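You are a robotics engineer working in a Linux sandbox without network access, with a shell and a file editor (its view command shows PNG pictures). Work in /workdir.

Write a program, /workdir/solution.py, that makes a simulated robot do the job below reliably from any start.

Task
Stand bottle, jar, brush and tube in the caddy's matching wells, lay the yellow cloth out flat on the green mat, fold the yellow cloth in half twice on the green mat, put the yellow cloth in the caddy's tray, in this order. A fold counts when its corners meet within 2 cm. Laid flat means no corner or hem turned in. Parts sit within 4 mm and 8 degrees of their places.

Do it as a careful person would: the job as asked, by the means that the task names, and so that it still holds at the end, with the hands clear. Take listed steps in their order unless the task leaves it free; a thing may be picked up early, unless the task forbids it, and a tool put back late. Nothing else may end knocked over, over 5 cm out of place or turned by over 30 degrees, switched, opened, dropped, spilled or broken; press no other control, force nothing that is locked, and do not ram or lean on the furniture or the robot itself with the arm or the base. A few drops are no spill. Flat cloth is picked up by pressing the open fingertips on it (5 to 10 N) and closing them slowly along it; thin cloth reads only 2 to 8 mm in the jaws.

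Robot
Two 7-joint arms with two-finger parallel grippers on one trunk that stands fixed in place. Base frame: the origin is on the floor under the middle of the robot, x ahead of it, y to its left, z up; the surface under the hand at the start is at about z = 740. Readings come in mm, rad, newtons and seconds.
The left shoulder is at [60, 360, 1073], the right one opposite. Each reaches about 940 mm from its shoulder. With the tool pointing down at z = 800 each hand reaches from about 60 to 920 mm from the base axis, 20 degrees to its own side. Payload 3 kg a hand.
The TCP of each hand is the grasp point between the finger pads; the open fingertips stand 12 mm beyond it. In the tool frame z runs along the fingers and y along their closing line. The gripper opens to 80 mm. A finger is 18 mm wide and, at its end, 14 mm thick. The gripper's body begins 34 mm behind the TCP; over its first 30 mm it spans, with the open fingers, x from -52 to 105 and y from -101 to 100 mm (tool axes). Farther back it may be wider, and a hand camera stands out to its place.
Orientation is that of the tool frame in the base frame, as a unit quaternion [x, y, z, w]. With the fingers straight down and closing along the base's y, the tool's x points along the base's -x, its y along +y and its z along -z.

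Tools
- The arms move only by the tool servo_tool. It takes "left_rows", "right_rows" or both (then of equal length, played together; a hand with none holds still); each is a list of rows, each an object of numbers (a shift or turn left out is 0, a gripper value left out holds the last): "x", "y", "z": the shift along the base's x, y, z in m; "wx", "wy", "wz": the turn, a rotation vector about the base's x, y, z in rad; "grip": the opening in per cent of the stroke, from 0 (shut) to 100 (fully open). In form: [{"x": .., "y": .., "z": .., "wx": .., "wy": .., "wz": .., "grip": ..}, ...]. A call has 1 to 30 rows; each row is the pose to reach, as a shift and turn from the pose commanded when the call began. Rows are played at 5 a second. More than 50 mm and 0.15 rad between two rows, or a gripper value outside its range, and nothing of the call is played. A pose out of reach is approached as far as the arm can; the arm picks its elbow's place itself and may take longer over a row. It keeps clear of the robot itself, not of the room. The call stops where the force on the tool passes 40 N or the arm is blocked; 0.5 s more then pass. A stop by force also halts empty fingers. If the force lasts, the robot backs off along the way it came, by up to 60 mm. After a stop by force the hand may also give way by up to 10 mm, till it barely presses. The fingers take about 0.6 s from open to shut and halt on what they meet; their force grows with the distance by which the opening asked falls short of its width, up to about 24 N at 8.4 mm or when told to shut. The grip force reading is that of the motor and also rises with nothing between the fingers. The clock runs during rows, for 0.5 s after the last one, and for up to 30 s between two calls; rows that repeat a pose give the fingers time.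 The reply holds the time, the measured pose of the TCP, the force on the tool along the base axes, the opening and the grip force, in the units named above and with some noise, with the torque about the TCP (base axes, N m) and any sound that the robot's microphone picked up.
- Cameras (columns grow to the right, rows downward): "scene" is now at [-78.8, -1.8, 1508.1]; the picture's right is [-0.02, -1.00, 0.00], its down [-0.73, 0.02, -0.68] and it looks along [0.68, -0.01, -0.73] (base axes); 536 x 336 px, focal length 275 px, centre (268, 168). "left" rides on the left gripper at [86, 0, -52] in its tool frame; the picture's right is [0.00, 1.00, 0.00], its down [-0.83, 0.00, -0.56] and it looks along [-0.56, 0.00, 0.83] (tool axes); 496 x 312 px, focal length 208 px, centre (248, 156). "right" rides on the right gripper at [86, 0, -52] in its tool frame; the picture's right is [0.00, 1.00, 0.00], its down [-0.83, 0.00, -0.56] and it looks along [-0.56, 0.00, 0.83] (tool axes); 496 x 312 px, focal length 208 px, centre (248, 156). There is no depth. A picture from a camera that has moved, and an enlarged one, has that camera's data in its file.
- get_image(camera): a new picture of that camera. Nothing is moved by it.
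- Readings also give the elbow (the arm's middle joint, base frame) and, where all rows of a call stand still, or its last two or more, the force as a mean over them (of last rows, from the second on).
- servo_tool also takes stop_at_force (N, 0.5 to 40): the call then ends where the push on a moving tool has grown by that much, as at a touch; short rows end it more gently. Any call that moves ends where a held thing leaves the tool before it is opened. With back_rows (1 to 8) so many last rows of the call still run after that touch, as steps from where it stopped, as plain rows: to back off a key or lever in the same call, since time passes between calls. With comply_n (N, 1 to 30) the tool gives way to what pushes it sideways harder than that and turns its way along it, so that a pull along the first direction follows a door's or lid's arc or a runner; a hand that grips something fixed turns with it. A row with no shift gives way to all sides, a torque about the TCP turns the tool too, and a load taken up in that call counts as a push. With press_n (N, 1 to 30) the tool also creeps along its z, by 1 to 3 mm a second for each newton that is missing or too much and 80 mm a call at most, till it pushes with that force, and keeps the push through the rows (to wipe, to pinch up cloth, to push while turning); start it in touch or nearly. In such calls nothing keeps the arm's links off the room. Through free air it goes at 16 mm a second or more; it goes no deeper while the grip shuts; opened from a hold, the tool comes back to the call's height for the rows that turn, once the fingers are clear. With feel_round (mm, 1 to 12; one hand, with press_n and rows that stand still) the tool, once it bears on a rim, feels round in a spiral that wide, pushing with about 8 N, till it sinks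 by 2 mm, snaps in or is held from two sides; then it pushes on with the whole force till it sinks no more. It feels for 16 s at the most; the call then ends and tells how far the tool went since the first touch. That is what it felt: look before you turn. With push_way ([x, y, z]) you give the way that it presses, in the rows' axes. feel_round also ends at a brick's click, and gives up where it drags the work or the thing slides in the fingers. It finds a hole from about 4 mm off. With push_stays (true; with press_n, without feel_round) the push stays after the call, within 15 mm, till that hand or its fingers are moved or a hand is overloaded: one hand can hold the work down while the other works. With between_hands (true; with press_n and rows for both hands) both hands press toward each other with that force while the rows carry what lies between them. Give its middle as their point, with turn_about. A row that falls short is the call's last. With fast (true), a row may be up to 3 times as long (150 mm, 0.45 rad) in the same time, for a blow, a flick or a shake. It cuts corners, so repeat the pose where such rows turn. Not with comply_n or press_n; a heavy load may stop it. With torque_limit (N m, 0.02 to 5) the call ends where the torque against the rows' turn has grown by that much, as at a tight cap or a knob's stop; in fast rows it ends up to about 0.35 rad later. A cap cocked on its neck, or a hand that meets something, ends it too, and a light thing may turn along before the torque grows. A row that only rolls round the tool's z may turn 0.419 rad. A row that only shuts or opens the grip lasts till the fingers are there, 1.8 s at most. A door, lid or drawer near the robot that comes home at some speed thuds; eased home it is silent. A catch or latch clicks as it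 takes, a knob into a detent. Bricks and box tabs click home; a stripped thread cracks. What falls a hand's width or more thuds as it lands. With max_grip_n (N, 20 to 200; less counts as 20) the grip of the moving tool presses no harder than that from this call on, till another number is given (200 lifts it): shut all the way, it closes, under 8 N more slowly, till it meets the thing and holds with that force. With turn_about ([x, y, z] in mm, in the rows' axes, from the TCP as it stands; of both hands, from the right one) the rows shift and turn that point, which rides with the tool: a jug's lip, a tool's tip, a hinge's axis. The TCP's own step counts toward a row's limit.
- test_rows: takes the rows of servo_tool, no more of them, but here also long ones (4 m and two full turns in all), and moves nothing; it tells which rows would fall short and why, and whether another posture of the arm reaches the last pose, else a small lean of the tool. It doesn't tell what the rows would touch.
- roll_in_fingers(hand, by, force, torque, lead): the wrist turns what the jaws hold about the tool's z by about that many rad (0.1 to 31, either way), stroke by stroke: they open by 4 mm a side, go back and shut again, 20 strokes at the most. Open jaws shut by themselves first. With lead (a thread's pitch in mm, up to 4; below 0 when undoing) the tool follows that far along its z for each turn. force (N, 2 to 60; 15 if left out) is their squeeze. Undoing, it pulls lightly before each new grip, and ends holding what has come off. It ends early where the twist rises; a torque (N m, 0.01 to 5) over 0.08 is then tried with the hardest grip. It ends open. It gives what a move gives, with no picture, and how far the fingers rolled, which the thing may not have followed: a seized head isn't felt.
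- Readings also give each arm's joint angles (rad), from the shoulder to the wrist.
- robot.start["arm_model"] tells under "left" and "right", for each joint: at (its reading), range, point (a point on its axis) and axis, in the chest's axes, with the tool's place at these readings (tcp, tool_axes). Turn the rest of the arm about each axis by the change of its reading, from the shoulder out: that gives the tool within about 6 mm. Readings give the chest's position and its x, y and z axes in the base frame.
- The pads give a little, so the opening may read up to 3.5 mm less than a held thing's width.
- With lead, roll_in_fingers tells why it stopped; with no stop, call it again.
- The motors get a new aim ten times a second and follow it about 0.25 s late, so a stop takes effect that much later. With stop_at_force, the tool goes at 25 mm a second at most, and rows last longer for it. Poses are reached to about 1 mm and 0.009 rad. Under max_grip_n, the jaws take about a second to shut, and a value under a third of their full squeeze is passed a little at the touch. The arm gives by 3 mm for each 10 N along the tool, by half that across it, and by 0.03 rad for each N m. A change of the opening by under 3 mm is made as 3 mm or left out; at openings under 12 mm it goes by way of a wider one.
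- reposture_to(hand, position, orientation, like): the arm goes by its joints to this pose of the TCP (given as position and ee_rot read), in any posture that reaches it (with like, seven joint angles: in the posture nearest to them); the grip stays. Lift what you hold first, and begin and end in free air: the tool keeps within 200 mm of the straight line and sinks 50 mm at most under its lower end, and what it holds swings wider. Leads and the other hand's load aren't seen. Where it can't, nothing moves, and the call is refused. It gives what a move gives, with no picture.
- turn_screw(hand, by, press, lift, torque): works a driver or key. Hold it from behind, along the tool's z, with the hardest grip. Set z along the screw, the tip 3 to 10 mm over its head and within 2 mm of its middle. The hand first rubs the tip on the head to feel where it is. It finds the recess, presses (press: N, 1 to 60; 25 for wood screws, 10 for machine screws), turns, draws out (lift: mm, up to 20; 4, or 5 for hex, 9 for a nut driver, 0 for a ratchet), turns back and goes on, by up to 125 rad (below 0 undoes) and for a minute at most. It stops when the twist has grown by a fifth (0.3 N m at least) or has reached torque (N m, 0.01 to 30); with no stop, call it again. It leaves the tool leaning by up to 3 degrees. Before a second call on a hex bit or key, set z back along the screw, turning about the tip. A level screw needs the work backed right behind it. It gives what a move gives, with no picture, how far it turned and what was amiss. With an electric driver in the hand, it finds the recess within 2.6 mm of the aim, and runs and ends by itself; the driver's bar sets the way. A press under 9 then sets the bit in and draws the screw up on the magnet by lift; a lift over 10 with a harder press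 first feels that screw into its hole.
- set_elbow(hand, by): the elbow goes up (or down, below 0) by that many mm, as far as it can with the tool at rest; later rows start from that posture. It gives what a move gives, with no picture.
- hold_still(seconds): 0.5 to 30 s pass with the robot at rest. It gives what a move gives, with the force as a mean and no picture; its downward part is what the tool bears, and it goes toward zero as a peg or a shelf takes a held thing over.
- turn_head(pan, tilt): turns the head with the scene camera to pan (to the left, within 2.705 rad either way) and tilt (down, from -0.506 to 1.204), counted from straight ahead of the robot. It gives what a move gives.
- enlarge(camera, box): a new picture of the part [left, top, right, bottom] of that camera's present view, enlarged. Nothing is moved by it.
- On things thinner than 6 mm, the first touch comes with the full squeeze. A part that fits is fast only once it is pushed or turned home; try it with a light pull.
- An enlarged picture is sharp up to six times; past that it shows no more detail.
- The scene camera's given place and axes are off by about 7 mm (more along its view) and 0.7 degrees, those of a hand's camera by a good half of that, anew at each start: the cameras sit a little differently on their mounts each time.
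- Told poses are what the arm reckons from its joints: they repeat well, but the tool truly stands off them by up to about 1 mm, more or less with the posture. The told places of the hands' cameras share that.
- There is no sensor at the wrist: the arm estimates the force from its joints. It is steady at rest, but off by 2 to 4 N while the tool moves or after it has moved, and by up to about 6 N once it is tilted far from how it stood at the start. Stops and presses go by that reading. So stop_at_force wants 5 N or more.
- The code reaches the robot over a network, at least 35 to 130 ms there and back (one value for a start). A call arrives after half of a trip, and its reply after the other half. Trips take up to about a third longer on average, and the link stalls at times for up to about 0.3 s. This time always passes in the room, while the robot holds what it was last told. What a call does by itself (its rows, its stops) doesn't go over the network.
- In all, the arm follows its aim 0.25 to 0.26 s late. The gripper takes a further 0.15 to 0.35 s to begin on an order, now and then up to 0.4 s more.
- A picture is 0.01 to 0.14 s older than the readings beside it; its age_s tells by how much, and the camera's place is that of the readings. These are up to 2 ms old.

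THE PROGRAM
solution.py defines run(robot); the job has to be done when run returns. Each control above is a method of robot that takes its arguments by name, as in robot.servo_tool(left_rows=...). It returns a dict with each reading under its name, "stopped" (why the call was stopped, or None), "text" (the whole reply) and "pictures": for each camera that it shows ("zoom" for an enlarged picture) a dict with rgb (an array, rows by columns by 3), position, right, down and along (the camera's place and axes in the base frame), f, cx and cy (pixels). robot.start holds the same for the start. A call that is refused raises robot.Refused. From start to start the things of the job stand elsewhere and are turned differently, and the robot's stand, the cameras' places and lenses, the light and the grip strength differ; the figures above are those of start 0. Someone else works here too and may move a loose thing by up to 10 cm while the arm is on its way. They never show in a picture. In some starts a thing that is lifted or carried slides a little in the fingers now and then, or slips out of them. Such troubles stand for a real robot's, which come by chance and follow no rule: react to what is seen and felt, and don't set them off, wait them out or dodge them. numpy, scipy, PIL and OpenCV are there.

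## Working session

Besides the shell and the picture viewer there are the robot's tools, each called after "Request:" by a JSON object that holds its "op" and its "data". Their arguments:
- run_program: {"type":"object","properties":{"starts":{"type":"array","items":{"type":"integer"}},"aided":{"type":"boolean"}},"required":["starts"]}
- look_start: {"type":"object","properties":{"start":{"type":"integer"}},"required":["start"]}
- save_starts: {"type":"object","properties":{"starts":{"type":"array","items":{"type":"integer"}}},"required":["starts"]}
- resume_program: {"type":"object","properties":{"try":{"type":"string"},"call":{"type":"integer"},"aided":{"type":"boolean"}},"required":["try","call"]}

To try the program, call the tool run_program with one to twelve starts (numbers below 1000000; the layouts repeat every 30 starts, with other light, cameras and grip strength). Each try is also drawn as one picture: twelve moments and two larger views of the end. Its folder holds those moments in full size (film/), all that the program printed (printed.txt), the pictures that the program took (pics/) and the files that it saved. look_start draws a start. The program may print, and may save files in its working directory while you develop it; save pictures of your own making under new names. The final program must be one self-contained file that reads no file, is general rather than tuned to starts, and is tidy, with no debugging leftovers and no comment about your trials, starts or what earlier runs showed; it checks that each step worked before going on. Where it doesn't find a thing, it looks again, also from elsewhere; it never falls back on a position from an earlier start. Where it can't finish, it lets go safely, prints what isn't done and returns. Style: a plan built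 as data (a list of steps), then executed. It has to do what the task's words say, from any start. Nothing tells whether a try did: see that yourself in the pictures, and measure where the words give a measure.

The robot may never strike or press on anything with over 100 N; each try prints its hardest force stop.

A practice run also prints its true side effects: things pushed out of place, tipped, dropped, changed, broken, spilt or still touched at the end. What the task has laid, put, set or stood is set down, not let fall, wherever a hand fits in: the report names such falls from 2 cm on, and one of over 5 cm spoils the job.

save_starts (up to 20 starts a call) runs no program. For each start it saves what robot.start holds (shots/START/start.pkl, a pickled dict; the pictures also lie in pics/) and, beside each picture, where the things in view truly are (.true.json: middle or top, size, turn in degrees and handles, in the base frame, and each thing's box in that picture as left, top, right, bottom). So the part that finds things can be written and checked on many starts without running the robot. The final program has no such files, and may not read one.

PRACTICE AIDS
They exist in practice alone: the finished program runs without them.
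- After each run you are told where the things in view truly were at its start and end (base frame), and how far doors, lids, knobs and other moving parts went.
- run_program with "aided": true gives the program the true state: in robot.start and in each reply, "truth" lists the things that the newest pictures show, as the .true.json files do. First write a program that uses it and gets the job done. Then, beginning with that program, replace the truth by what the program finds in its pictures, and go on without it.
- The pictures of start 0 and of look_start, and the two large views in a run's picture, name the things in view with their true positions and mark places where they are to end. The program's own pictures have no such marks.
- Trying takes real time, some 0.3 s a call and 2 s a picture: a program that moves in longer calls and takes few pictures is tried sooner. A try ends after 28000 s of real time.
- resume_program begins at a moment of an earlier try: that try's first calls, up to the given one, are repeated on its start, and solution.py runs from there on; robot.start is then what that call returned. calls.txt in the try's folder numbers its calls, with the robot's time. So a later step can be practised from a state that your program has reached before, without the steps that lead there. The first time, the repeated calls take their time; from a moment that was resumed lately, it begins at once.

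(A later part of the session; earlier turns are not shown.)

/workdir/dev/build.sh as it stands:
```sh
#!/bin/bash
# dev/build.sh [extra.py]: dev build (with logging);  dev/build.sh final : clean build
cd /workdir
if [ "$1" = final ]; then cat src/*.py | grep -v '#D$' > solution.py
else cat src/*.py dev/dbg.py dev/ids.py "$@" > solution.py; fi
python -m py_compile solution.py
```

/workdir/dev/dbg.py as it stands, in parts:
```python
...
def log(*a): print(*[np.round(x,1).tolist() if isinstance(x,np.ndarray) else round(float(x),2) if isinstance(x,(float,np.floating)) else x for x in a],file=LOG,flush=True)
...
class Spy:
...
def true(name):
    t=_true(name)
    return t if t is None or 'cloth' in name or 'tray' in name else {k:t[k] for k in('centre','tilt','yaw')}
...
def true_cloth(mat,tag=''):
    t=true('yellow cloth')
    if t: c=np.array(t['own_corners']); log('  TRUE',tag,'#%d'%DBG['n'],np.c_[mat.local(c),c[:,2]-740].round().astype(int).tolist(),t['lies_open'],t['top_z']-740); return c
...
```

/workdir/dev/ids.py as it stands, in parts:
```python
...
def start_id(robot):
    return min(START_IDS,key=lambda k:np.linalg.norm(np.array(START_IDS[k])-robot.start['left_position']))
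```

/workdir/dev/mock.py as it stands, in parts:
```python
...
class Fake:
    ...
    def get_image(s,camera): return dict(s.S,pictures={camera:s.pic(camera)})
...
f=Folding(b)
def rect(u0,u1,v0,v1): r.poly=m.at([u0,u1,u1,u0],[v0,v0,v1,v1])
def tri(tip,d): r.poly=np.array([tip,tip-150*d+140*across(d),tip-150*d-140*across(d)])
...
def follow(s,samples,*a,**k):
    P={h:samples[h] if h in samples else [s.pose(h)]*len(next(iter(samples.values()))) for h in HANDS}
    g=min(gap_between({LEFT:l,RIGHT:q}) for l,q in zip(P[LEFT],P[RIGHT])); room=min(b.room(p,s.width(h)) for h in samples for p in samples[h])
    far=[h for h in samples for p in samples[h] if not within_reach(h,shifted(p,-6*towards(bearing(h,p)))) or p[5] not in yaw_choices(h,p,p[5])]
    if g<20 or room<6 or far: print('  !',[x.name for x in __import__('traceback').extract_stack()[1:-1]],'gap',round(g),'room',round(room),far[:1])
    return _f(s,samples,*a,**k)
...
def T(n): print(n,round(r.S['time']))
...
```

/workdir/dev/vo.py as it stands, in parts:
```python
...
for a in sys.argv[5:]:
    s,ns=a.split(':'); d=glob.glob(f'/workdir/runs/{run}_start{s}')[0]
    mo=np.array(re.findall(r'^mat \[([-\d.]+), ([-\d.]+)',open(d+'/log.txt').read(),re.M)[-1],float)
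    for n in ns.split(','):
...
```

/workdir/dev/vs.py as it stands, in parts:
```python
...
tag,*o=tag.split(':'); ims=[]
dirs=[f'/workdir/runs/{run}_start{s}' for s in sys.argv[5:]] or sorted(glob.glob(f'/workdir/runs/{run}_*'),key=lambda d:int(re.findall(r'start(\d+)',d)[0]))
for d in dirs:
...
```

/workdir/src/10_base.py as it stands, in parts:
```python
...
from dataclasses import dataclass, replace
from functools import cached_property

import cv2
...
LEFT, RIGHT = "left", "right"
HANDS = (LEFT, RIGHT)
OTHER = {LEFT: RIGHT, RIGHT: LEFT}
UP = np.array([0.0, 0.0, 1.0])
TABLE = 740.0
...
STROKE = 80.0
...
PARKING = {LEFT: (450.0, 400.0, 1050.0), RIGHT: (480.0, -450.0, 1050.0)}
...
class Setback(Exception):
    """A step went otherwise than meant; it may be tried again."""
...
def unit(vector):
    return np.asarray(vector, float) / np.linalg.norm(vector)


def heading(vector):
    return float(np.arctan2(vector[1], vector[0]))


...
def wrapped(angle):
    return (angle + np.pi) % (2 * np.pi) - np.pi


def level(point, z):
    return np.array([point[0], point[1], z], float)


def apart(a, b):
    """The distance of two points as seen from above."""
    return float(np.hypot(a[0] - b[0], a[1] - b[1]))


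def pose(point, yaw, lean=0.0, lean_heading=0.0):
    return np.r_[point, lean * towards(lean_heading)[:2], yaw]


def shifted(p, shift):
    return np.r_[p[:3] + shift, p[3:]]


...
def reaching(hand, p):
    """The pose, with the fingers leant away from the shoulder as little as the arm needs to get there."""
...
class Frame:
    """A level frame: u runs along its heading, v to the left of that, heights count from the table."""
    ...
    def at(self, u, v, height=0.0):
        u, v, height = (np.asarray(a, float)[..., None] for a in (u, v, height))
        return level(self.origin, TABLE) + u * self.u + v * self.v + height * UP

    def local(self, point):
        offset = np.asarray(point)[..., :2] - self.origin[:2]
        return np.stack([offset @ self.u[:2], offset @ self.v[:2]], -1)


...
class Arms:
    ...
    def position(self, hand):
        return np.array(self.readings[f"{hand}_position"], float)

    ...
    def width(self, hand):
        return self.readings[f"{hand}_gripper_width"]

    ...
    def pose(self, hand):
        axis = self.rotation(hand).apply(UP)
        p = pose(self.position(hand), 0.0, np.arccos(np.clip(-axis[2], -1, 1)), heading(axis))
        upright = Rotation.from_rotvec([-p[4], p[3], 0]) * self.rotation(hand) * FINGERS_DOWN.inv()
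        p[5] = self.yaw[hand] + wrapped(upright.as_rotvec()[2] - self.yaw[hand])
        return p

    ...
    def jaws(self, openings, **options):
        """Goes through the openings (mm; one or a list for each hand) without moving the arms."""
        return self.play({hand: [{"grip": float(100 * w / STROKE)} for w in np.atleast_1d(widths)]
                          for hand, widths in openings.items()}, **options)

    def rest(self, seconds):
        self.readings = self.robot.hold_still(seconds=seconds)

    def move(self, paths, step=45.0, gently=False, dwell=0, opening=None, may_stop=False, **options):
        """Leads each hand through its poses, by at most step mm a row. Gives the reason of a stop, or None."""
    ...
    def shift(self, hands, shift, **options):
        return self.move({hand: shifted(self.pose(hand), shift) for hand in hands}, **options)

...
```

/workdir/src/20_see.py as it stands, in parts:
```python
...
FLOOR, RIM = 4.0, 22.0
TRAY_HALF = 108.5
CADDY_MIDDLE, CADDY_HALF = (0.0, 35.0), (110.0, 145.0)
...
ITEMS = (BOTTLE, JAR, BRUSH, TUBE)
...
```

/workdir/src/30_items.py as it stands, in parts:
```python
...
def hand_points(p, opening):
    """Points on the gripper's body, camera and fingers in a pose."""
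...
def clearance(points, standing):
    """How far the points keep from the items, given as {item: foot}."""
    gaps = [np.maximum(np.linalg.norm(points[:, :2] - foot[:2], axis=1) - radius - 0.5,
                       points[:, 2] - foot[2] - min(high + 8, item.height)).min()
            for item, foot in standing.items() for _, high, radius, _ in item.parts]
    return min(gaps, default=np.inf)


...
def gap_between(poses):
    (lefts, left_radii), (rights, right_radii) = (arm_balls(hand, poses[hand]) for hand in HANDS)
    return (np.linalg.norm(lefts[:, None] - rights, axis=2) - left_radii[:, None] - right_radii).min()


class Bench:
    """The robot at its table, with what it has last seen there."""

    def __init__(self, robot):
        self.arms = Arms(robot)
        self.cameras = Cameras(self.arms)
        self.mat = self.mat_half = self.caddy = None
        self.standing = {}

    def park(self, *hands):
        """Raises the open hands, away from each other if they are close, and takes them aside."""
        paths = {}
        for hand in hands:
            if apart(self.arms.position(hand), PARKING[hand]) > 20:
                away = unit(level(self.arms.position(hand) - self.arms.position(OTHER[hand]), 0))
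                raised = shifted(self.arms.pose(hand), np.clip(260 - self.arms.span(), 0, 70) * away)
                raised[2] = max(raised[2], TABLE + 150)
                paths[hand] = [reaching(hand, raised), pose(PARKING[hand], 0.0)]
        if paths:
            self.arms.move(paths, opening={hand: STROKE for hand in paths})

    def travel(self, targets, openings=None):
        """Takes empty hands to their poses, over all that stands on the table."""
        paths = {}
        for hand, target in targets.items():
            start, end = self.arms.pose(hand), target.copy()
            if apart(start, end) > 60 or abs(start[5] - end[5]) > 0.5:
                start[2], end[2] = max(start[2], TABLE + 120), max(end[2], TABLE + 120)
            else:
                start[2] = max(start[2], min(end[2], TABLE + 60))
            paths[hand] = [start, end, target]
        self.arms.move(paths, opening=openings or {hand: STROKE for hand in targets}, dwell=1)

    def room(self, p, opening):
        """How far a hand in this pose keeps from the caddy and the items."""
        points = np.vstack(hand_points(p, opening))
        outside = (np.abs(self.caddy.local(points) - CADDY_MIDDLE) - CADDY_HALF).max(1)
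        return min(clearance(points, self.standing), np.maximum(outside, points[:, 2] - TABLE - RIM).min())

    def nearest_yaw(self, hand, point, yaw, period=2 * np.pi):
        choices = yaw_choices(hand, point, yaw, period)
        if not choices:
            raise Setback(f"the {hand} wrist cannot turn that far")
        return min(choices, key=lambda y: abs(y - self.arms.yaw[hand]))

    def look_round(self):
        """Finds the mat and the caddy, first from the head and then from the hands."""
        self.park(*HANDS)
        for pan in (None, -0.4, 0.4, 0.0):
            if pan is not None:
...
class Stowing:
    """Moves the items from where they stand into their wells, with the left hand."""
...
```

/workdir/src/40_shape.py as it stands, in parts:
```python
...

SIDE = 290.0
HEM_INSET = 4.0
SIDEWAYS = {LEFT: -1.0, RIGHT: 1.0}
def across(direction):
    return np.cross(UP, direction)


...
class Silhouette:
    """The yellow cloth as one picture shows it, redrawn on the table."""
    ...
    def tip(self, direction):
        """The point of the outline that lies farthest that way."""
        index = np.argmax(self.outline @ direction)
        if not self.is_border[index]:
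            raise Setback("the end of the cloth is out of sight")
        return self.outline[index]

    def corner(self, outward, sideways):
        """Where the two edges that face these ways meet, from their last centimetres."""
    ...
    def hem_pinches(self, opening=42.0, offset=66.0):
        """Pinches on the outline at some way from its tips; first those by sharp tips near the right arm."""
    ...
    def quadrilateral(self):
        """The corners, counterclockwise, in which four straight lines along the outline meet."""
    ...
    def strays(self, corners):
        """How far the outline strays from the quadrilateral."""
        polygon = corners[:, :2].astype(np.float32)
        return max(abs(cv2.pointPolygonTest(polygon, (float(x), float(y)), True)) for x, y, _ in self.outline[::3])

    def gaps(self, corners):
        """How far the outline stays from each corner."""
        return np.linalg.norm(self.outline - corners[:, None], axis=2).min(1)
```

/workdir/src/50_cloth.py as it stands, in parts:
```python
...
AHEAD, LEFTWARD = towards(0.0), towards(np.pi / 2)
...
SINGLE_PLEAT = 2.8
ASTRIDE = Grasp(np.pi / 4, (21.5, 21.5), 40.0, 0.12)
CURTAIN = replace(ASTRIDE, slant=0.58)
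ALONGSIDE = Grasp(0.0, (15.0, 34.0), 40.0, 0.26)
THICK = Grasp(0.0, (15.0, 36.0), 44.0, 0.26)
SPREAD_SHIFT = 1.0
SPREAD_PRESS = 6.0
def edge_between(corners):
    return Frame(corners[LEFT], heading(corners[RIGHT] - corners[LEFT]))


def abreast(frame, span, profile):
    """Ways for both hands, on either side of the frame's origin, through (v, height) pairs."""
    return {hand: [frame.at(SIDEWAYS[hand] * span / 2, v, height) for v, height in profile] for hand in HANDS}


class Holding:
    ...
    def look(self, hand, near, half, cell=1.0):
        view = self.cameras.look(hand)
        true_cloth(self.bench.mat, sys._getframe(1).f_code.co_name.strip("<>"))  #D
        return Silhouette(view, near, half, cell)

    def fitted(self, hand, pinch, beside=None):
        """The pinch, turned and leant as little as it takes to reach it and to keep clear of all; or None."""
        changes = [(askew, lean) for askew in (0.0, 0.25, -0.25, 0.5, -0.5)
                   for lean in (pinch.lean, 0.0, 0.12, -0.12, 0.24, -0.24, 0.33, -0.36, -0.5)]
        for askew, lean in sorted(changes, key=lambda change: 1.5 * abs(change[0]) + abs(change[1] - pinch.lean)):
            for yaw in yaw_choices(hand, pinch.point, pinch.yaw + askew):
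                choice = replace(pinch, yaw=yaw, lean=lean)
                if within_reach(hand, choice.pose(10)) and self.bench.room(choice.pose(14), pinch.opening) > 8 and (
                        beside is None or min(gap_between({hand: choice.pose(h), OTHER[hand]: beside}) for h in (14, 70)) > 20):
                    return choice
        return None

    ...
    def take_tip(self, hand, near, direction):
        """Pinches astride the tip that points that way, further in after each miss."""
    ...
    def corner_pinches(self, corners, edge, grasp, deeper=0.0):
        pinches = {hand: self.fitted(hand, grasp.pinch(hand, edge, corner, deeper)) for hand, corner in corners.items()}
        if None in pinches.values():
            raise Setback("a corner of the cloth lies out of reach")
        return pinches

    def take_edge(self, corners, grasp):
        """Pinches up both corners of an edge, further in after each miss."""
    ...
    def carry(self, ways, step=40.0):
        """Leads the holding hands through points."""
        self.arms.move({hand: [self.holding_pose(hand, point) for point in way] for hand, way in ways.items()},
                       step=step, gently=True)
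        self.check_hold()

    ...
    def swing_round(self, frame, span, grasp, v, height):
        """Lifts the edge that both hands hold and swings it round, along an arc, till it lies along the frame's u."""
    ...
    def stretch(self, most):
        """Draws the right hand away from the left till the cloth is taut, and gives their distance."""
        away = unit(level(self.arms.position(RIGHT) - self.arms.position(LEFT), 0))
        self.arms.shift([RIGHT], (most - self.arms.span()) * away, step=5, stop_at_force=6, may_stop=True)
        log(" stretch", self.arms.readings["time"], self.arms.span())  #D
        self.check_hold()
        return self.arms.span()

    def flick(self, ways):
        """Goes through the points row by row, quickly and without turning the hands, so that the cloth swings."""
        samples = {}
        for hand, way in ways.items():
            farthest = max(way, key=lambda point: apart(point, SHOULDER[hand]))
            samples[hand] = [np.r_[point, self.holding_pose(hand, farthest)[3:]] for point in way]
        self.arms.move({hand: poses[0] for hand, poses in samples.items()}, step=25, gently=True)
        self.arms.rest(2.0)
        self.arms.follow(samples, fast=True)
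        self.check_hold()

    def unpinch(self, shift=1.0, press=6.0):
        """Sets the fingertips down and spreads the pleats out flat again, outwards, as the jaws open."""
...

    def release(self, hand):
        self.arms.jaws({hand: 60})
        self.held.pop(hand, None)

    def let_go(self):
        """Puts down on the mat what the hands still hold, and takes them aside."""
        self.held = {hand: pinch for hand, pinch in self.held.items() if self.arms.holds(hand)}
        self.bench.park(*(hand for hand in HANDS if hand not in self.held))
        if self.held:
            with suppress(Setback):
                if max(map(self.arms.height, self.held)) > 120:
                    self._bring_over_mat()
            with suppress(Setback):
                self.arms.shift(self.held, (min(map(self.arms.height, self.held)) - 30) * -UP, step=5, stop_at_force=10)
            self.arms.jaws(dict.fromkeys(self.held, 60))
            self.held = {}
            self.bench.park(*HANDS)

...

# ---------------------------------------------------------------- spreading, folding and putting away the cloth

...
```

```bash
cd /workdir && cp -r src tmp/src_021 && python - <<'E'
import re
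s=open('src/50_cloth.py').read()
hold,_=s.split("# ---------------------------------------------------------------- spreading, folding")
hold=hold.replace('''                        beside is None or min(gap_between({hand: choice.pose(h), OTHER[hand]: beside}) for h in (14, 70)) > 20):''',
'''                        beside is None or min(gap_between({hand: choice.pose(h), OTHER[hand]: beside}) for h in (14, 62)) > 12):''')
hold=hold.replace('''        pinches = {hand: self.fitted(hand, grasp.pinch(hand, edge, corner, deeper)) for hand, corner in corners.items()}
        if None in pinches.values():
            raise Setback("a corner of the cloth lies out of reach")
        return pinches
''','''        pinches = {hand: grasp.pinch(hand, edge, corner, deeper) for hand, corner in corners.items()}
        for hand in pinches:
            beside = pinches[OTHER[hand]].pose(14) if OTHER[hand] in pinches else self.arms.pose(OTHER[hand])
            pinches[hand] = self.fitted(hand, pinches[hand], beside)
            if pinches[hand] is None:
                raise Setback("a corner of the cloth lies out of reach")
        return pinches
''')
hold=hold.replace('''        self.arms.rest(2.0)
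        self.arms.follow(samples, fast=True)''','''        self.arms.rest(2.0)
        self.cameras.look("scene"); true_cloth(self.bench.mat, "preflick"); swing_test(self, samples)  #D
        self.arms.follow(samples, fast=True)''')
open('src/50_hold.py','w').write(hold)
import os; os.remove('src/50_cloth.py')

s=open('src/30_items.py').read()
a=s.index("    def park(self, *hands):"); b=s.index("    def nearest_yaw(")
s=s[:a]+'''    def park(self, *hands):
        """Takes the open hands aside; one by one where they cannot go together."""
        for group in (hands, *zip(hands), *zip(hands)):
            with suppress(Setback):
                self._withdraw([hand for hand in group if not self._is_parked(hand)])
        if not all(map(self._is_parked, hands)):
            raise Setback("an arm cannot be taken aside")

    def _is_parked(self, hand):
        return np.linalg.norm(self.arms.position(hand) - PARKING[hand]) < 20

    def _withdraw(self, hands):
        paths = {}
        for hand in hands:
            start = self.arms.pose(hand)
            parted = shifted(start, parting(start, self.arms.position(OTHER[hand])) + max(TABLE + 70 - start[2], 0) * UP)
            raised = shifted(parted, max(TABLE + 150 - parted[2], 0) * UP)
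            paths[hand] = [reaching(hand, parted), reaching(hand, raised), pose(PARKING[hand], 0.0)]
        if paths:
            self.arms.move(paths, opening=dict.fromkeys(paths, STROKE))

    def travel(self, targets, openings=None):
        """Takes empty hands to their poses, over all that stands on the table."""
        paths = {}
        for hand, target in targets.items():
            start, end = self.arms.pose(hand), target.copy()
            if apart(start, end) > 60 or abs(start[5] - end[5]) > 0.5:
                end = shifted(end, parting(end, targets[OTHER[hand]])) if OTHER[hand] in targets else end
                start[2], end[2] = max(start[2], TABLE + 120), max(end[2], TABLE + 120)
            else:
                start[2] = max(start[2], min(end[2], TABLE + 60))
            paths[hand] = [start, end, target]
        self.arms.move(paths, opening=openings or dict.fromkeys(targets, STROKE), dwell=1)

    def room(self, p, opening):
        """How far a hand in this pose keeps from the caddy's rims and the items."""
        points = np.vstack(hand_points(p, opening))
        outside = (np.abs(self.caddy.local(points) - CADDY_MIDDLE) - CADDY_HALF).max(1)
        inside = TRAY_HALF - 3 - np.abs(self.caddy.local(points)).max(1)
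        return min(clearance(points, self.standing), np.max([outside, inside, points[:, 2] - TABLE - RIM], 0).min())

'''+s[b:]
s=s.replace('''class Bench:''','''def parting(p, other):
    """The shift that gives a hand room from the other one, where that is close."""
    return np.clip(240 - apart(p, other), 0, 60) * unit(level(p[:3] - other[:3], 0))


class Bench:''')
open('src/30_items.py','w').write(s)
E
cat > src/60_fold.py <<'E'
# ---------------------------------------------------------------- spreading, folding and putting away the cloth

# Ways of the hands across the mat, as (v, height).
FLICK = [(-70, 300), (5, 300), (80, 300), (60, 290), (20, 170), (-30, 125), (-70, 90), (-105, 55)]
UP_OVER_THE_EDGE = [(-225, 205), (-130, 135), (-40, 85), (70, 75)]
AND_BACK = [(0, 112), (-50, 102), (-95, 60)]
LAND_IN = 8.0


class Folding(Holding):
    """All edges are laid towards the mat's near side, with the left hand at the caddy's end."""

    def __init__(self, bench):
        super().__init__(bench)
        self.cloth = None
        self.flicks = 0

    def lane(self, u):
        return Frame(self.bench.mat.at(u, 0), self.bench.mat.angle)

    def survey(self):
        mat = self.bench.mat
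        self.bench.park(LEFT) if self.arms.span() > 320 else self.bench.park(*HANDS)
        self.bench.travel({RIGHT: pose(mat.at(-130, -150, 330), mat.angle + np.pi / 2)})
        cloth = Silhouette(self.cameras.look(RIGHT), mat.origin, 600)
        margins = cloth.outline + 30 * (cloth.outline - cloth.middle) / np.linalg.norm(cloth.outline - cloth.middle, axis=1)[:, None]
        self.cloth = Silhouette(self.cameras.look(RIGHT, margins), cloth.middle, 300)
        true_cloth(mat, "survey"); shape(self)  #D
        return self.cloth

    def edge(self, outward):
        """The tips at both ends of the edge that faces that way, each for its hand."""
        return {hand: self.cloth.tip(outward + SIDEWAYS[hand] * across(outward)) for hand in HANDS}

    def is_whole(self, tips):
        """Whether the tips are the clean corners of a straight edge of full length."""
        edge = edge_between(tips)
        try:
            corners = np.array([self.cloth.corner(-edge.v, SIDEWAYS[hand] * edge.u) for hand in HANDS])
        except Setback:
            return False
        u, v = edge.local(self.cloth.outline).T
        bulge = np.abs(v[(u > 30) & (u < apart(*corners) - 30) & (v < 100)]).max(initial=0)
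        log(" whole", apart(*corners), self.cloth.gaps(corners), bulge)  #D
        return abs(apart(*corners) - SIDE) < 22 and self.cloth.gaps(corners).max() < 8 and bulge < 22

    def take_hem(self):
        """Pinches up the hem at some way from a corner, if it can where the cloth lies single."""
        pinches = [p for p in (self.fitted(RIGHT, p) for p in self.cloth.hem_pinches()) if p][:5]
        for number, pinch in enumerate(pinches):
            for deeper in (0, 18):
                pinch = replace(pinch, point=pinch.point - deeper * pinch.outward)
                self.bench.travel({RIGHT: reaching(RIGHT, pinch.pose(80))}, {RIGHT: pinch.opening})
                if not self.pinch({RIGHT: pinch}):
                    if self.arms.width(RIGHT) < SINGLE_PLEAT or number >= min(3, len(pinches) - 1):
                        return
                    self.release(RIGHT)
                    break
        raise Setback("the cloth could not be pinched up")

    def trail_lowest_corner(self):
        """Lets the cloth hang from the right hand and draws its lowest corner out on the mat."""
        start, top = self.arms.position(RIGHT), self.bench.mat.at(-270, 70, 420)
        self.held[RIGHT].lean = 0.0
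        self.carry({RIGHT: [level(start, TABLE + 300), level(start, TABLE + 420)]})
        self.held[RIGHT].yaw = np.pi / 2
        self.carry({RIGHT: [top]})
        self.arms.rest(1.0)
        self.cameras.look("scene"); true_cloth(self.bench.mat, "hang")  #D
        self.carry({RIGHT: [top - way * LEFTWARD - drop * UP for way, drop in ((0, 60), (50, 110), (170, 205), (335, 290))]})
        return top - 100 * LEFTWARD

    def trail_next_corner(self):
        """Draws the cloth away from the robot between both hands, so that a corner next to the left one trails."""
        lane = Frame(self.bench.mat.at(-276, -136) + 170 * LEFTWARD, heading(-LEFTWARD))
        self.held[LEFT].yaw, self.held[LEFT].lean = -np.pi / 2, 0.0
        self.carry({hand: [self.arms.position(hand) + rise * UP, lane.at(u, 40, 300)]
                    for hand, rise, u in ((LEFT, 150, 0), (RIGHT, 60, 250))})
        span = self.stretch(420) - 10
        self.cameras.look("scene"); true_cloth(self.bench.mat, "curtain")  #D
        self.carry({hand: [lane.at(u, v, height) for v, height in ((0, 260), (30, 200), (160, 140))]
                    for hand, u in ((LEFT, 0), (RIGHT, span))})
        self.held[LEFT].lean = 0.45
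        self.carry({LEFT: [lane.at(0, 262, 48)], RIGHT: [lane.at(span, 262, 25)]})
        self.release(RIGHT)
        return lane.at(170, 90)

    def find_an_edge(self):
        """Ends with two neighbouring corners of the crumpled cloth in the hands."""
        self.take_hem()
        self.take_tip(LEFT, self.trail_lowest_corner(), LEFTWARD)
        self.take_tip(RIGHT, self.trail_next_corner(), -AHEAD)

    def hang(self, lane, grasp, v):
        """Lets the cloth hang taut between the hands, and gives their distance."""
        self.swing_round(lane, 185, grasp, v, 300)
        return self.stretch(280) - 6

    def draw_over_edge(self, lane, span):
        """Draws the hanging cloth up over the table's edge, so that its lower hem trails flat on the mat."""
        self.carry(abreast(lane, span, [(UP_OVER_THE_EDGE[0][0], 300)]), step=25)
        self.arms.rest(1.0)
        self.cameras.look("scene"); true_cloth(self.bench.mat, "preedge")  #D
        self.carry(abreast(lane, span, UP_OVER_THE_EDGE), step=25)
        self.cameras.look("scene"); true_cloth(self.bench.mat, "drawn")  #D

    def turn_about(self):
        """Lays the held edge down roughly on the far side, which brings the opposite one near."""
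        lane = self.lane(-130)
        span = self.hang(lane, CURTAIN, -150)
        self.draw_over_edge(lane, span)
        self.carry(abreast(lane, span, [(82, 36)]), step=20)
        self.release(*HANDS)
        self.flicks = 0

    def throw_flat(self, tips):
        """Takes an edge, swings the opposite one out and lets the cloth settle."""
        lane = self.lane(-125)
        self.flicks += 1
        self.take_edge(tips, ASTRIDE)
        span = self.hang(lane, CURTAIN, -50)
        self.flick(abreast(lane, span, FLICK))
        self.carry(abreast(lane, span, [(-122, 20)]), step=20)
        self.unpinch()

    def lay_out(self):
        """Does what brings the cloth nearer to lying flat, from how it lies."""
        near, side = self.edge(-self.bench.mat.v), self.edge(-self.bench.mat.u)
        is_open = self.cloth.area > 0.55 * SIDE ** 2 and 215 < apart(*near.values()) < 320 and self.flicks < 5
        if is_open and 0 < self.flicks < 3 and self.is_whole(side):
            log("ACT side")  #D
            return self.throw_flat(side)
        if is_open and self.flicks < 2 and self.is_whole(near):
            log("ACT near")  #D
            return self.throw_flat(near)
        log("ACT turn" if is_open else "ACT spread")  #D
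        self.flicks += 1
        if is_open:
            self.take_edge(near, ASTRIDE)
        else:
            self.find_an_edge()
        return self.turn_about()

    def lower_corners(self, lane, guesses):
        corners = {hand: self.look(hand, guess, 70, 0.5).corner(-lane.v, SIDEWAYS[hand] * lane.u)
                   for hand, guess in guesses.items()}
        log(" lower", *[self.bench.mat.local(c) for c in corners.values()])  #D
        return corners

    def double(self, lane, span):
        """Lays the lower half of the hanging cloth away from the near side, and the upper half back on it."""
        for _ in range(3):
            self.draw_over_edge(lane, span)
            self.carry(abreast(lane, span, AND_BACK), step=25)
            with suppress(Setback):
                corners = self.lower_corners(lane, {hand: lane.at(SIDEWAYS[hand] * (span / 2 + 20), -150) for hand in HANDS})
                if abs(wrapped(edge_between(corners).angle - lane.angle)) < 0.12:
                    break
            self.carry(abreast(lane, span, [(-60, 150), (-150, 300)]))
        else:
            raise Setback("the lower half of the cloth does not come to lie straight")
        self.match(lane, span, corners, LAND_IN, 44)
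        self.match(lane, span, self.lower_corners(lane, corners), 0, 24)
        self.unpinch(SPREAD_SHIFT, SPREAD_PRESS)
        for hand in HANDS: self.cameras.look(hand); true_cloth(self.bench.mat, "released")  #D

    def match(self, lane, span, corners, beyond, height):
        """Brings each pinch over the place that it would have at the lower corner."""
        targets = {hand: corners[hand] - p.inset[0] * SIDEWAYS[hand] * lane.u + (p.inset[1] - beyond) * lane.v
                   for hand, p in self.held.items()}
        excess = apart(*targets.values()) - span
        log(" excess", excess)  #D
        self.carry({hand: [level(point - SIDEWAYS[hand] * excess / 2 * lane.u, TABLE + height)]
                    for hand, point in targets.items()}, step=12)

    def fold_once(self):
        lane = self.lane(-125)
        self.take_edge(self.edge(-lane.v), ASTRIDE)
        self.double(lane, self.hang(lane, ASTRIDE, -150))

    def fold_again(self):
        lane = self.lane(-150)
        self.take_edge(self.edge(-lane.u), ALONGSIDE)
        span = self.arms.span()
        self.swing_round(lane, span, ALONGSIDE, -150, 300)
        self.double(lane, span)

    def put_away(self):
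        tray = self.bench.caddy
        self.take_edge(self.edge(-self.bench.mat.v), THICK)
        span = self.arms.span()
        self.swing_round(tray, span, THICK, 70, 175)
        self.arms.rest(1.0)
        self.cameras.look("scene"); true_cloth(self.bench.mat, "pretray")  #D
        self.carry(abreast(tray, span, [(80, 135), (0, 60), (-46, 42), (-38, 30)]), step=15)
        self.unpinch(SPREAD_SHIFT, SPREAD_PRESS)
        for hand in HANDS: self.cameras.look(hand); true_cloth(self.bench.mat, "released")  #D

    def expect(self, length, width, slack):
        """Looks whether the cloth lies on the mat as a rectangle of that size."""
        corners = self.survey().quadrilateral()
        sides = np.sort(np.linalg.norm(corners - np.roll(corners, 1, 0), axis=1))
        if np.abs(sides - [width, width, length, length]).max() > slack:
            raise Setback(f"the sides of the cloth measure {', '.join(f'{side:.0f}' for side in sides)} mm")
        if self.cloth.strays(corners) > slack - 4 or self.cloth.gaps(corners).max() > slack - 5:
            raise Setback("a corner or a hem of the cloth is out of line")
        if (np.abs(self.bench.mat.local(corners)) > self.bench.mat_half + 5).any():
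            raise Setback("the cloth does not lie wholly on the mat")

    def check_flat(self):
        self.expect(SIDE, SIDE, 16)

    def check_half(self):
        self.expect(SIDE, SIDE / 2, 24)

    def check_quarter(self):
        self.expect(SIDE / 2, SIDE / 2, 28)

    def check_put_away(self):
        tray = self.bench.caddy
        self.bench.park(*HANDS)
        self.bench.travel({LEFT: pose(tray.at(0, -70, 240), tray.angle + np.pi / 2)})
        self.cloth = Silhouette(self.cameras.look(LEFT), tray.origin, 300, height=FLOOR + 4)
        true_cloth(tray, "intray"); shape(self)  #D
        if np.abs(tray.local(self.cloth.outline)).max() > TRAY_HALF:
            raise Setback("the cloth does not lie within the tray")


E
cat > src/90_run.py <<'E'
# ---------------------------------------------------------------- the plan

TIME_LIMIT = 3000.0


@dataclass
class Step:
    """Both act and check raise a Setback where something is amiss."""
    name: str
    act: Callable
    check: Callable
    tries: int
    builds_on_last: bool = False


def make_plan(bench, stowing, folding):
    return [
        Step("find the mat and the caddy", bench.look_round, bench.survey_caddy, 4),
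        *[Step(f"stand the {item.name} in its well", partial(stowing.stand, item), partial(stowing.check, item), 8)
          for item in ITEMS],
        Step("find the cloth", bench.survey_mat, folding.survey, 3),
        Step("lay the cloth out flat on the mat", folding.lay_out, folding.check_flat, 40),
        Step("fold the cloth in half", folding.fold_once, folding.check_half, 10, builds_on_last=True),
        Step("fold the cloth in half again", folding.fold_again, folding.check_quarter, 8, builds_on_last=True),
        Step("put the cloth in the tray", folding.put_away, folding.check_put_away, 6, builds_on_last=True),
    ]


def succeeds(robot, name, *actions):
    try:
        for action in actions:
            action()
    except (Setback, robot.Refused) as trouble:
        setback(name, trouble)  #D
        return False
    return True


def execute(robot, plan, arms, recover):
    """Works through the plan. After a setback it goes back to the last step whose result is still there."""
    index = 0
    while index < len(plan) and plan[index].tries > 0 and arms.readings["time"] < TIME_LIMIT:
        step = plan[index]
        step.tries -= 1
        if succeeds(robot, step.name, step.act):
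            if succeeds(robot, step.name, step.check):
                done(step.name, arms)  #D
                index += 1
                continue
        else:
            succeeds(robot, "let go", recover)
            if not step.builds_on_last and succeeds(robot, step.name, step.check):
                index += 1
                continue
        while plan[index].builds_on_last and not succeeds(robot, plan[index - 1].name, plan[index - 1].check):
            index -= 1
    return plan[index:]


def run(robot):
    robot = prepare(robot)  #D
    bench = Bench(robot)
    stowing, folding = Stowing(bench), Folding(bench)
    plan = make_plan(bench, stowing, folding)
    plan = trimmed(plan, bench, folding)  #D
    left_over = execute(robot, plan, bench.arms, folding.let_go)
    succeeds(robot, "let go", folding.let_go)
    print("Not done: " + "; ".join(step.name for step in left_over) if left_over else "All is done.")
E
python - <<'E'
s=open('/workdir/src/10_base.py').read()
s=s.replace("from functools import cached_property\n","from functools import cached_property, partial\nfrom typing import Callable\n")
open('/workdir/src/10_base.py','w').write(s)
s=open('/workdir/src/50_hold.py').read()
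s=s.replace('''    def release(self, hand):
        self.arms.jaws({hand: 60})
        self.held.pop(hand, None)
''','''    def release(self, *hands):
        self.arms.jaws(dict.fromkeys(hands, 60))
        self.held = {hand: pinch for hand, pinch in self.held.items() if hand not in hands}
''').replace('''            self.arms.jaws(dict.fromkeys(self.held, 60))
            self.held = {}
''','''            self.release(*self.held)
''')
open('/workdir/src/50_hold.py','w').write(s)
s=open('/workdir/src/40_shape.py').read()
s=s.replace("SIDE = 290.0","SIDE = 292.0"); open('/workdir/src/40_shape.py','w').write(s)
E
cat >> dev/dbg.py <<'E'
import traceback
def meet(tc):
    d=np.linalg.norm(tc[:,None]-tc[None],axis=2); return np.sort([d[i,j] for i in range(4) for j in range(i)]).round()
def shape(f):
    m=f.bench.mat; t=true('yellow cloth'); tc=np.array(t['own_corners']) if t else None
    try: c=f.cloth.quadrilateral()
    except Setback: log(' shape none',round(f.cloth.area/100)); return
    c=np.roll(c,-np.argmin(c@(m.u+m.v)),0)
    off=np.linalg.norm(c[:,None,:2]-tc[None,:,:2],axis=2).min(1) if t else np.zeros(0)
    log(' shape',m.local(c).round(),'sides',np.linalg.norm(c-np.roll(c,-1,0),axis=1).round(),'stray',round(f.cloth.strays(c)),'gaps',f.cloth.gaps(c).round(),'trueoff',off.round(),'meet',meet(tc) if t else [],'area',round(f.cloth.area/100))
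def setback(name,e):
    log('SETBACK',DBG['bench'].arms.readings['time'],name[:22],':',str(e)[:70],[fr.name for fr in traceback.extract_tb(sys.exc_info()[2])][1:4])
def done(name,arms): log('DONE',arms.readings['time'],name)
def prepare(robot):
    DBG['sid']=start_id(robot); globals().update(VARIANT(DBG['sid'])); log('VARIANT',DBG['sid'],VARIANT(DBG['sid'])); return Spy(robot)
def trimmed(plan,bench,folding):
    DBG['bench']=bench
    return [s for s in plan if (ITEMS_TOO or 'stand' not in s.name) and (CLOTH_TOO or 'cloth' not in s.name)]
def swing_test(f,samples):
    if not SWING or DBG.get('swung'): return
    DBG['swung']=1; f.arms.follow({h:p[:3] for h,p in samples.items()},fast=True); log('SWING t0',f.arms.readings['time'])
    for k in range(10):
        r=f.arms.robot.get_image(camera='scene'); t=true('yellow cloth')
        if t: c=np.array(t['own_corners']); c=c[np.argsort(c[:,2])[:2]]; log('SWING',r.get('time'),f.bench.mat.local(c)[:,1].round(),(c[:,2]-740).round())
    f.arms.move({h:p[0] for h,p in samples.items()},step=15,gently=True); f.arms.rest(3.0)
SWING=False; ITEMS_TOO=True; CLOTH_TOO=True
def VARIANT(s): return {}
E
cat dev/ids.py
cat > dev/x_cloth.py <<'E'
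ITEMS_TOO=False; TIME_LIMIT=400
def VARIANT(s):
    return {'SWING':s in(0,9)}
E
cat > dev/mock_script.py <<'E'
DBG['bench']=b
b.park(*HANDS); rect(-80,80,-80,50); f.survey(); f.take_hem(); n=f.trail_lowest_corner(); tri(n-20*LEFTWARD,LEFTWARD); f.take_tip(LEFT,n,LEFTWARD); r.taut=330
n=f.trail_next_corner(); tri(n+20*AHEAD+20*LEFTWARD,-AHEAD); f.take_tip(RIGHT,n,-AHEAD); r.taut=240; f.turn_about(); T('spread')
rect(-275,17,-160,120); f.survey(); f.lay_out(); T('near'); rect(-271,21,-148,144); f.check_flat(); f.lay_out(); T('side'); f.flicks=3; f.survey(); f.lay_out(); T('turn')
f.survey(); f.fold_once(); T('fold1'); rect(-271,21,-155,-9); f.check_half()
_d=f.double
def dbl(lane,span): rect(-223,-77,-155,-9); _d(lane,span)
f.double=dbl; f.fold_again(); T('fold2'); f.check_quarter(); f.put_away(); T('tray'); rect(-508,-362,-127,19); f.check_put_away(); f.let_go()
rect(-290,0,-148,142); f.survey(); f.take_edge(f.edge(-m.v),ASTRIDE); f.swing_round(f.lane(-145),220,ASTRIDE,0,300); f.let_go(); T('letgo2')
f.survey(); f.take_hem(); f.trail_lowest_corner(); f.let_go(); T('letgo1')
E
cat > dev/sum.py <<'E'
# dev/sum.py RUN [starts]: one line per attempt
import sys,re,glob,ast
run=sys.argv[1]
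dirs=[f'/workdir/runs/{run}_start{s}' for s in sys.argv[2:]] or sorted(glob.glob(f'/workdir/runs/{run}_*'),key=lambda d:int(re.findall(r'start(\d+)',d)[0]))
N=lambda t:re.sub(r'\.0\b','',t).replace(', ',',')
SHORT={'lay the cloth out flat':'flat','fold the cloth in half again':'FOLD2','fold the cloth in half':'FOLD1','put the cloth':'TRAY'}
for d in dirs:
    print('==',d.split('_',1)[1]); o=[]
    for l in open(d+'/log.txt'):
        w=l.split()
        if l.startswith(' pinch'): o.append(w[1][0].upper()+('%.1f'%float(w[-3]) if w[-1]=='OK' else 'x')+('!' if w[-1]=='OK' and float(w[-2])<12 else ''))
        elif l.startswith(' stretch'): o.append('s%.0f'%float(w[2]))
        elif l.startswith('ACT'): o.append(w[1].upper())
        elif l.startswith('STOP') and '40 N' in l: o.append('**40N@'+w[1])
        elif 'TRUE survey' in l or 'TRUE intray' in l: o.append('o'+w[-2]+w[2])
        elif l.startswith(' shape ['):
            g=dict(re.findall(r'(sides|stray|gaps|trueoff|meet|area) (\[.*?\]|\d+)',N(l))); a=int(g['area']); m=ast.literal_eval(g['meet']) or [0]*6
            if a>700: o.append(f"st{g['stray']} g{g['gaps']} t{g['trueoff']} a{a}")
            elif m[1]<70 and m[2]>200: o.append(N(f"m{m[:2]} {g['sides']} st{g['stray']} g{g['gaps']}"))
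            elif m[5]<90 and a>150: o.append(N(f"m{m} {g['sides']} st{g['stray']} g{g['gaps']}"))
        elif l.startswith('SETBACK'):
            why=l.split(' : ')[1].strip().replace("'",'')
            if re.search(r'\[check_',why) and not o: continue
            print('  ',*o,'|',round(float(w[1])),'' if re.search(r'\[check_',why) else N(why)[:100]); o=[]
        elif l.startswith('DONE') and 'find' not in l: print('  ',*o,'| DONE',round(float(w[1])),next((v for k,v in SHORT.items() if k in l),' '.join(w[4:5]))); o=[]
    if o: print('  ',*o)
E
dev/build.sh dev/x_cloth.py && for a in "0 0" "0 70" "-70 70" "-35 106"; do echo "-- $a"; python dev/mock.py $a 2>&1 | tail -22; done
```

```text
START_IDS={0: [585.0, 352.9, 978.2], 1: [481.4, 411.8, 1045.0], 2: [598.9, 338.4, 1065.6], 3: [446.6, 369.8, 985.5], 4: [490.5, 294.4, 1006.5], 5: [586.3, 349.4, 1040.2], 6: [480.7, 376.1, 1026.0], 7: [480.0, 356.9, 1032.9], 8: [535.5, 429.5, 1051.9], 9: [604.3, 323.3, 1044.1], 10: [500.8, 327.9, 984.5], 11: [557.1, 351.9, 982.6], 12: [441.1, 320.3, 1015.2], 13: [517.9, 369.7, 993.3], 14: [476.4, 287.7, 993.5], 15: [552.0, 344.5, 977.7], 16: [514.3, 330.8, 980.6], 17: [405.3, 385.8, 988.7], 18: [403.0, 373.0, 1002.2], 19: [424.9, 347.3, 1074.9], 20: [570.3, 311.1, 1069.3], 21: [526.7, 315.1, 982.2], 22: [454.4, 286.9, 1023.4], 23: [580.3, 281.9, 1049.3], 24: [464.9, 459.1, 1073.5], 25: [564.3, 280.7, 1031.9], 26: [560.1, 354.2, 1043.9], 27: [552.9, 361.3, 1013.4], 28: [482.7, 271.2, 976.4], 29: [552.5, 318.1, 1010.6]}
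def start_id(robot):
    return min(START_IDS,key=lambda k:np.linalg.norm(np.array(START_IDS[k])-robot.start['left_position']))
-- 0 0
spread 72
  ! ['<module>', 'lay_out', 'throw_flat', 'hang', 'swing_round', 'move'] gap 20 room 26 []
  ! ['<module>', 'lay_out', 'throw_flat', 'hang', 'stretch', 'shift', 'move'] gap 20 room 276 ['right']
near 103
  ! ['<module>', 'lay_out', 'throw_flat', 'hang', 'swing_round', 'move'] gap 18 room 11 []
  ! ['<module>', 'lay_out', 'throw_flat', 'hang', 'stretch', 'shift', 'move'] gap 20 room 276 ['right']
side 136
  ! ['<module>', 'lay_out', 'turn_about', 'hang', 'swing_round', 'move'] gap 20 room 23 []
  ! ['<module>', 'lay_out', 'turn_about', 'hang', 'stretch', 'shift', 'move'] gap 20 room 271 []
turn 164
  ! ['<module>', 'fold_once', 'hang', 'swing_round', 'move'] gap -5 room 23 []
  ! ['<module>', 'fold_once', 'hang', 'stretch', 'shift', 'move'] gap -5 room 274 []
fold1 202
fold2 243
  ! ['<module>', 'put_away', 'take_edge', 'pinch', 'move'] gap 19 room 41 []
  ! ['<module>', 'put_away', 'take_edge', 'pinch', 'move'] gap 19 room 21 []
  ! ['<module>', 'put_away', 'take_edge', 'pinch', 'shift', 'move'] gap 19 room 13 []
  ! ['<module>', 'put_away', 'swing_round', 'move'] gap 19 room 23 []
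  ! ['<module>', 'put_away', 'unpinch', 'shift', 'move'] gap 24 room 4 []
tray 273
letgo2 309
letgo1 346
-- 0 70
spread 72
  ! ['<module>', 'lay_out', 'throw_flat', 'hang', 'swing_round', 'move'] gap 20 room 26 []
  ! ['<module>', 'lay_out', 'throw_flat', 'hang', 'stretch', 'shift', 'move'] gap 20 room 276 ['right']
near 104
  ! ['<module>', 'lay_out', 'throw_flat', 'hang', 'swing_round', 'move'] gap 18 room 11 []
  ! ['<module>', 'lay_out', 'throw_flat', 'hang', 'stretch', 'shift', 'move'] gap 20 room 276 ['right']
side 137
  ! ['<module>', 'lay_out', 'turn_about', 'hang', 'swing_round', 'move'] gap 20 room 23 []
  ! ['<module>', 'lay_out', 'turn_about', 'hang', 'stretch', 'shift', 'move'] gap 20 room 271 []
turn 166
  ! ['<module>', 'fold_once', 'hang', 'swing_round', 'move'] gap -5 room 23 []
  ! ['<module>', 'fold_once', 'hang', 'stretch', 'shift', 'move'] gap -5 room 274 []
fold1 204
fold2 244
  ! ['<module>', 'put_away', 'take_edge', 'pinch', 'move'] gap 19 room 41 []
  ! ['<module>', 'put_away', 'take_edge', 'pinch', 'move'] gap 19 room 21 []
  ! ['<module>', 'put_away', 'take_edge', 'pinch', 'shift', 'move'] gap 19 room 13 []
  ! ['<module>', 'put_away', 'swing_round', 'move'] gap 19 room 23 []
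  ! ['<module>', 'put_away', 'unpinch', 'shift', 'move'] gap 24 room 4 []
tray 275
letgo2 310
letgo1 347
-- -70 70
spread 72
  ! ['<module>', 'lay_out', 'throw_flat', 'hang', 'swing_round', 'move'] gap 20 room 26 []
  ! ['<module>', 'lay_out', 'throw_flat', 'hang', 'stretch', 'shift', 'move'] gap 20 room 276 []
near 102
  ! ['<module>', 'lay_out', 'throw_flat', 'hang', 'swing_round', 'move'] gap 18 room 11 []
  ! ['<module>', 'lay_out', 'throw_flat', 'hang', 'stretch', 'shift', 'move'] gap 20 room 276 []
side 135
  ! ['<module>', 'lay_out', 'turn_about', 'hang', 'swing_round', 'move'] gap 20 room 23 []
  ! ['<module>', 'lay_out', 'turn_about', 'hang', 'stretch', 'shift', 'move'] gap 20 room 271 []
turn 164
  ! ['<module>', 'fold_once', 'hang', 'swing_round', 'move'] gap -5 room 23 []
  ! ['<module>', 'fold_once', 'hang', 'stretch', 'shift', 'move'] gap -5 room 274 []
fold1 201
fold2 242
  ! ['<module>', 'put_away', 'take_edge', 'pinch', 'move'] gap 19 room 41 []
  ! ['<module>', 'put_away', 'take_edge', 'pinch', 'move'] gap 19 room 21 []
  ! ['<module>', 'put_away', 'take_edge', 'pinch', 'shift', 'move'] gap 19 room 13 []
  ! ['<module>', 'put_away', 'swing_round', 'move'] gap 19 room 23 []
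  ! ['<module>', 'put_away', 'unpinch', 'shift', 'move'] gap 24 room 4 []
tray 273
letgo2 308
letgo1 344
-- -35 106
spread 72
  ! ['<module>', 'lay_out', 'throw_flat', 'hang', 'swing_round', 'move'] gap 20 room 26 []
  ! ['<module>', 'lay_out', 'throw_flat', 'hang', 'stretch', 'shift', 'move'] gap 20 room 276 []
near 103
  ! ['<module>', 'lay_out', 'throw_flat', 'hang', 'swing_round', 'move'] gap 18 room 11 []
  ! ['<module>', 'lay_out', 'throw_flat', 'hang', 'stretch', 'shift', 'move'] gap 20 room 276 []
side 136
  ! ['<module>', 'lay_out', 'turn_about', 'hang', 'swing_round', 'move'] gap 20 room 23 []
  ! ['<module>', 'lay_out', 'turn_about', 'hang', 'stretch', 'shift', 'move'] gap 20 room 271 []
turn 165
  ! ['<module>', 'fold_once', 'hang', 'swing_round', 'move'] gap -5 room 23 []
  ! ['<module>', 'fold_once', 'hang', 'stretch', 'shift', 'move'] gap -5 room 274 []
fold1 203
fold2 244
  ! ['<module>', 'put_away', 'take_edge', 'pinch', 'move'] gap 19 room 41 []
  ! ['<module>', 'put_away', 'take_edge', 'pinch', 'move'] gap 19 room 21 []
  ! ['<module>', 'put_away', 'take_edge', 'pinch', 'shift', 'move'] gap 19 room 13 []
  ! ['<module>', 'put_away', 'swing_round', 'move'] gap 19 room 23 []
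  ! ['<module>', 'put_away', 'unpinch', 'shift', 'move'] gap 24 room 4 []
tray 275
letgo2 310
letgo1 346
```

```bash
cd /workdir && python - <<'E'
s=open('src/60_fold.py').read()
s=s.replace("self.swing_round(lane, 185, grasp, v, 300)","self.swing_round(lane, np.clip(self.arms.span(), 185, 220), grasp, v, 300)")
open('src/60_fold.py','w').write(s)
s=open('src/50_hold.py').read()
s=s.replace('''        self.arms.shift([RIGHT], (most - self.arms.span()) * away, step=5, stop_at_force=6, may_stop=True)
''','''        farthest = reaching(RIGHT, shifted(self.arms.pose(RIGHT), (most - self.arms.span()) * away))
        self.arms.move({RIGHT: farthest}, step=5, stop_at_force=6, may_stop=True)
''')
open('src/50_hold.py','w').write(s)
E
dev/build.sh dev/x_cloth.py && python dev/mock.py 0 70 2>&1 | tail -22
```

```text
spread 72
near 104
side 137
turn 166
fold1 204
fold2 244
  ! ['<module>', 'put_away', 'take_edge', 'pinch', 'move'] gap 19 room 41 []
  ! ['<module>', 'put_away', 'take_edge', 'pinch', 'move'] gap 19 room 21 []
  ! ['<module>', 'put_away', 'take_edge', 'pinch', 'shift', 'move'] gap 19 room 13 []
  ! ['<module>', 'put_away', 'swing_round', 'move'] gap 19 room 23 []
  ! ['<module>', 'put_away', 'unpinch', 'shift', 'move'] gap 24 room 4 []
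tray 275
letgo2 310
letgo1 347
```

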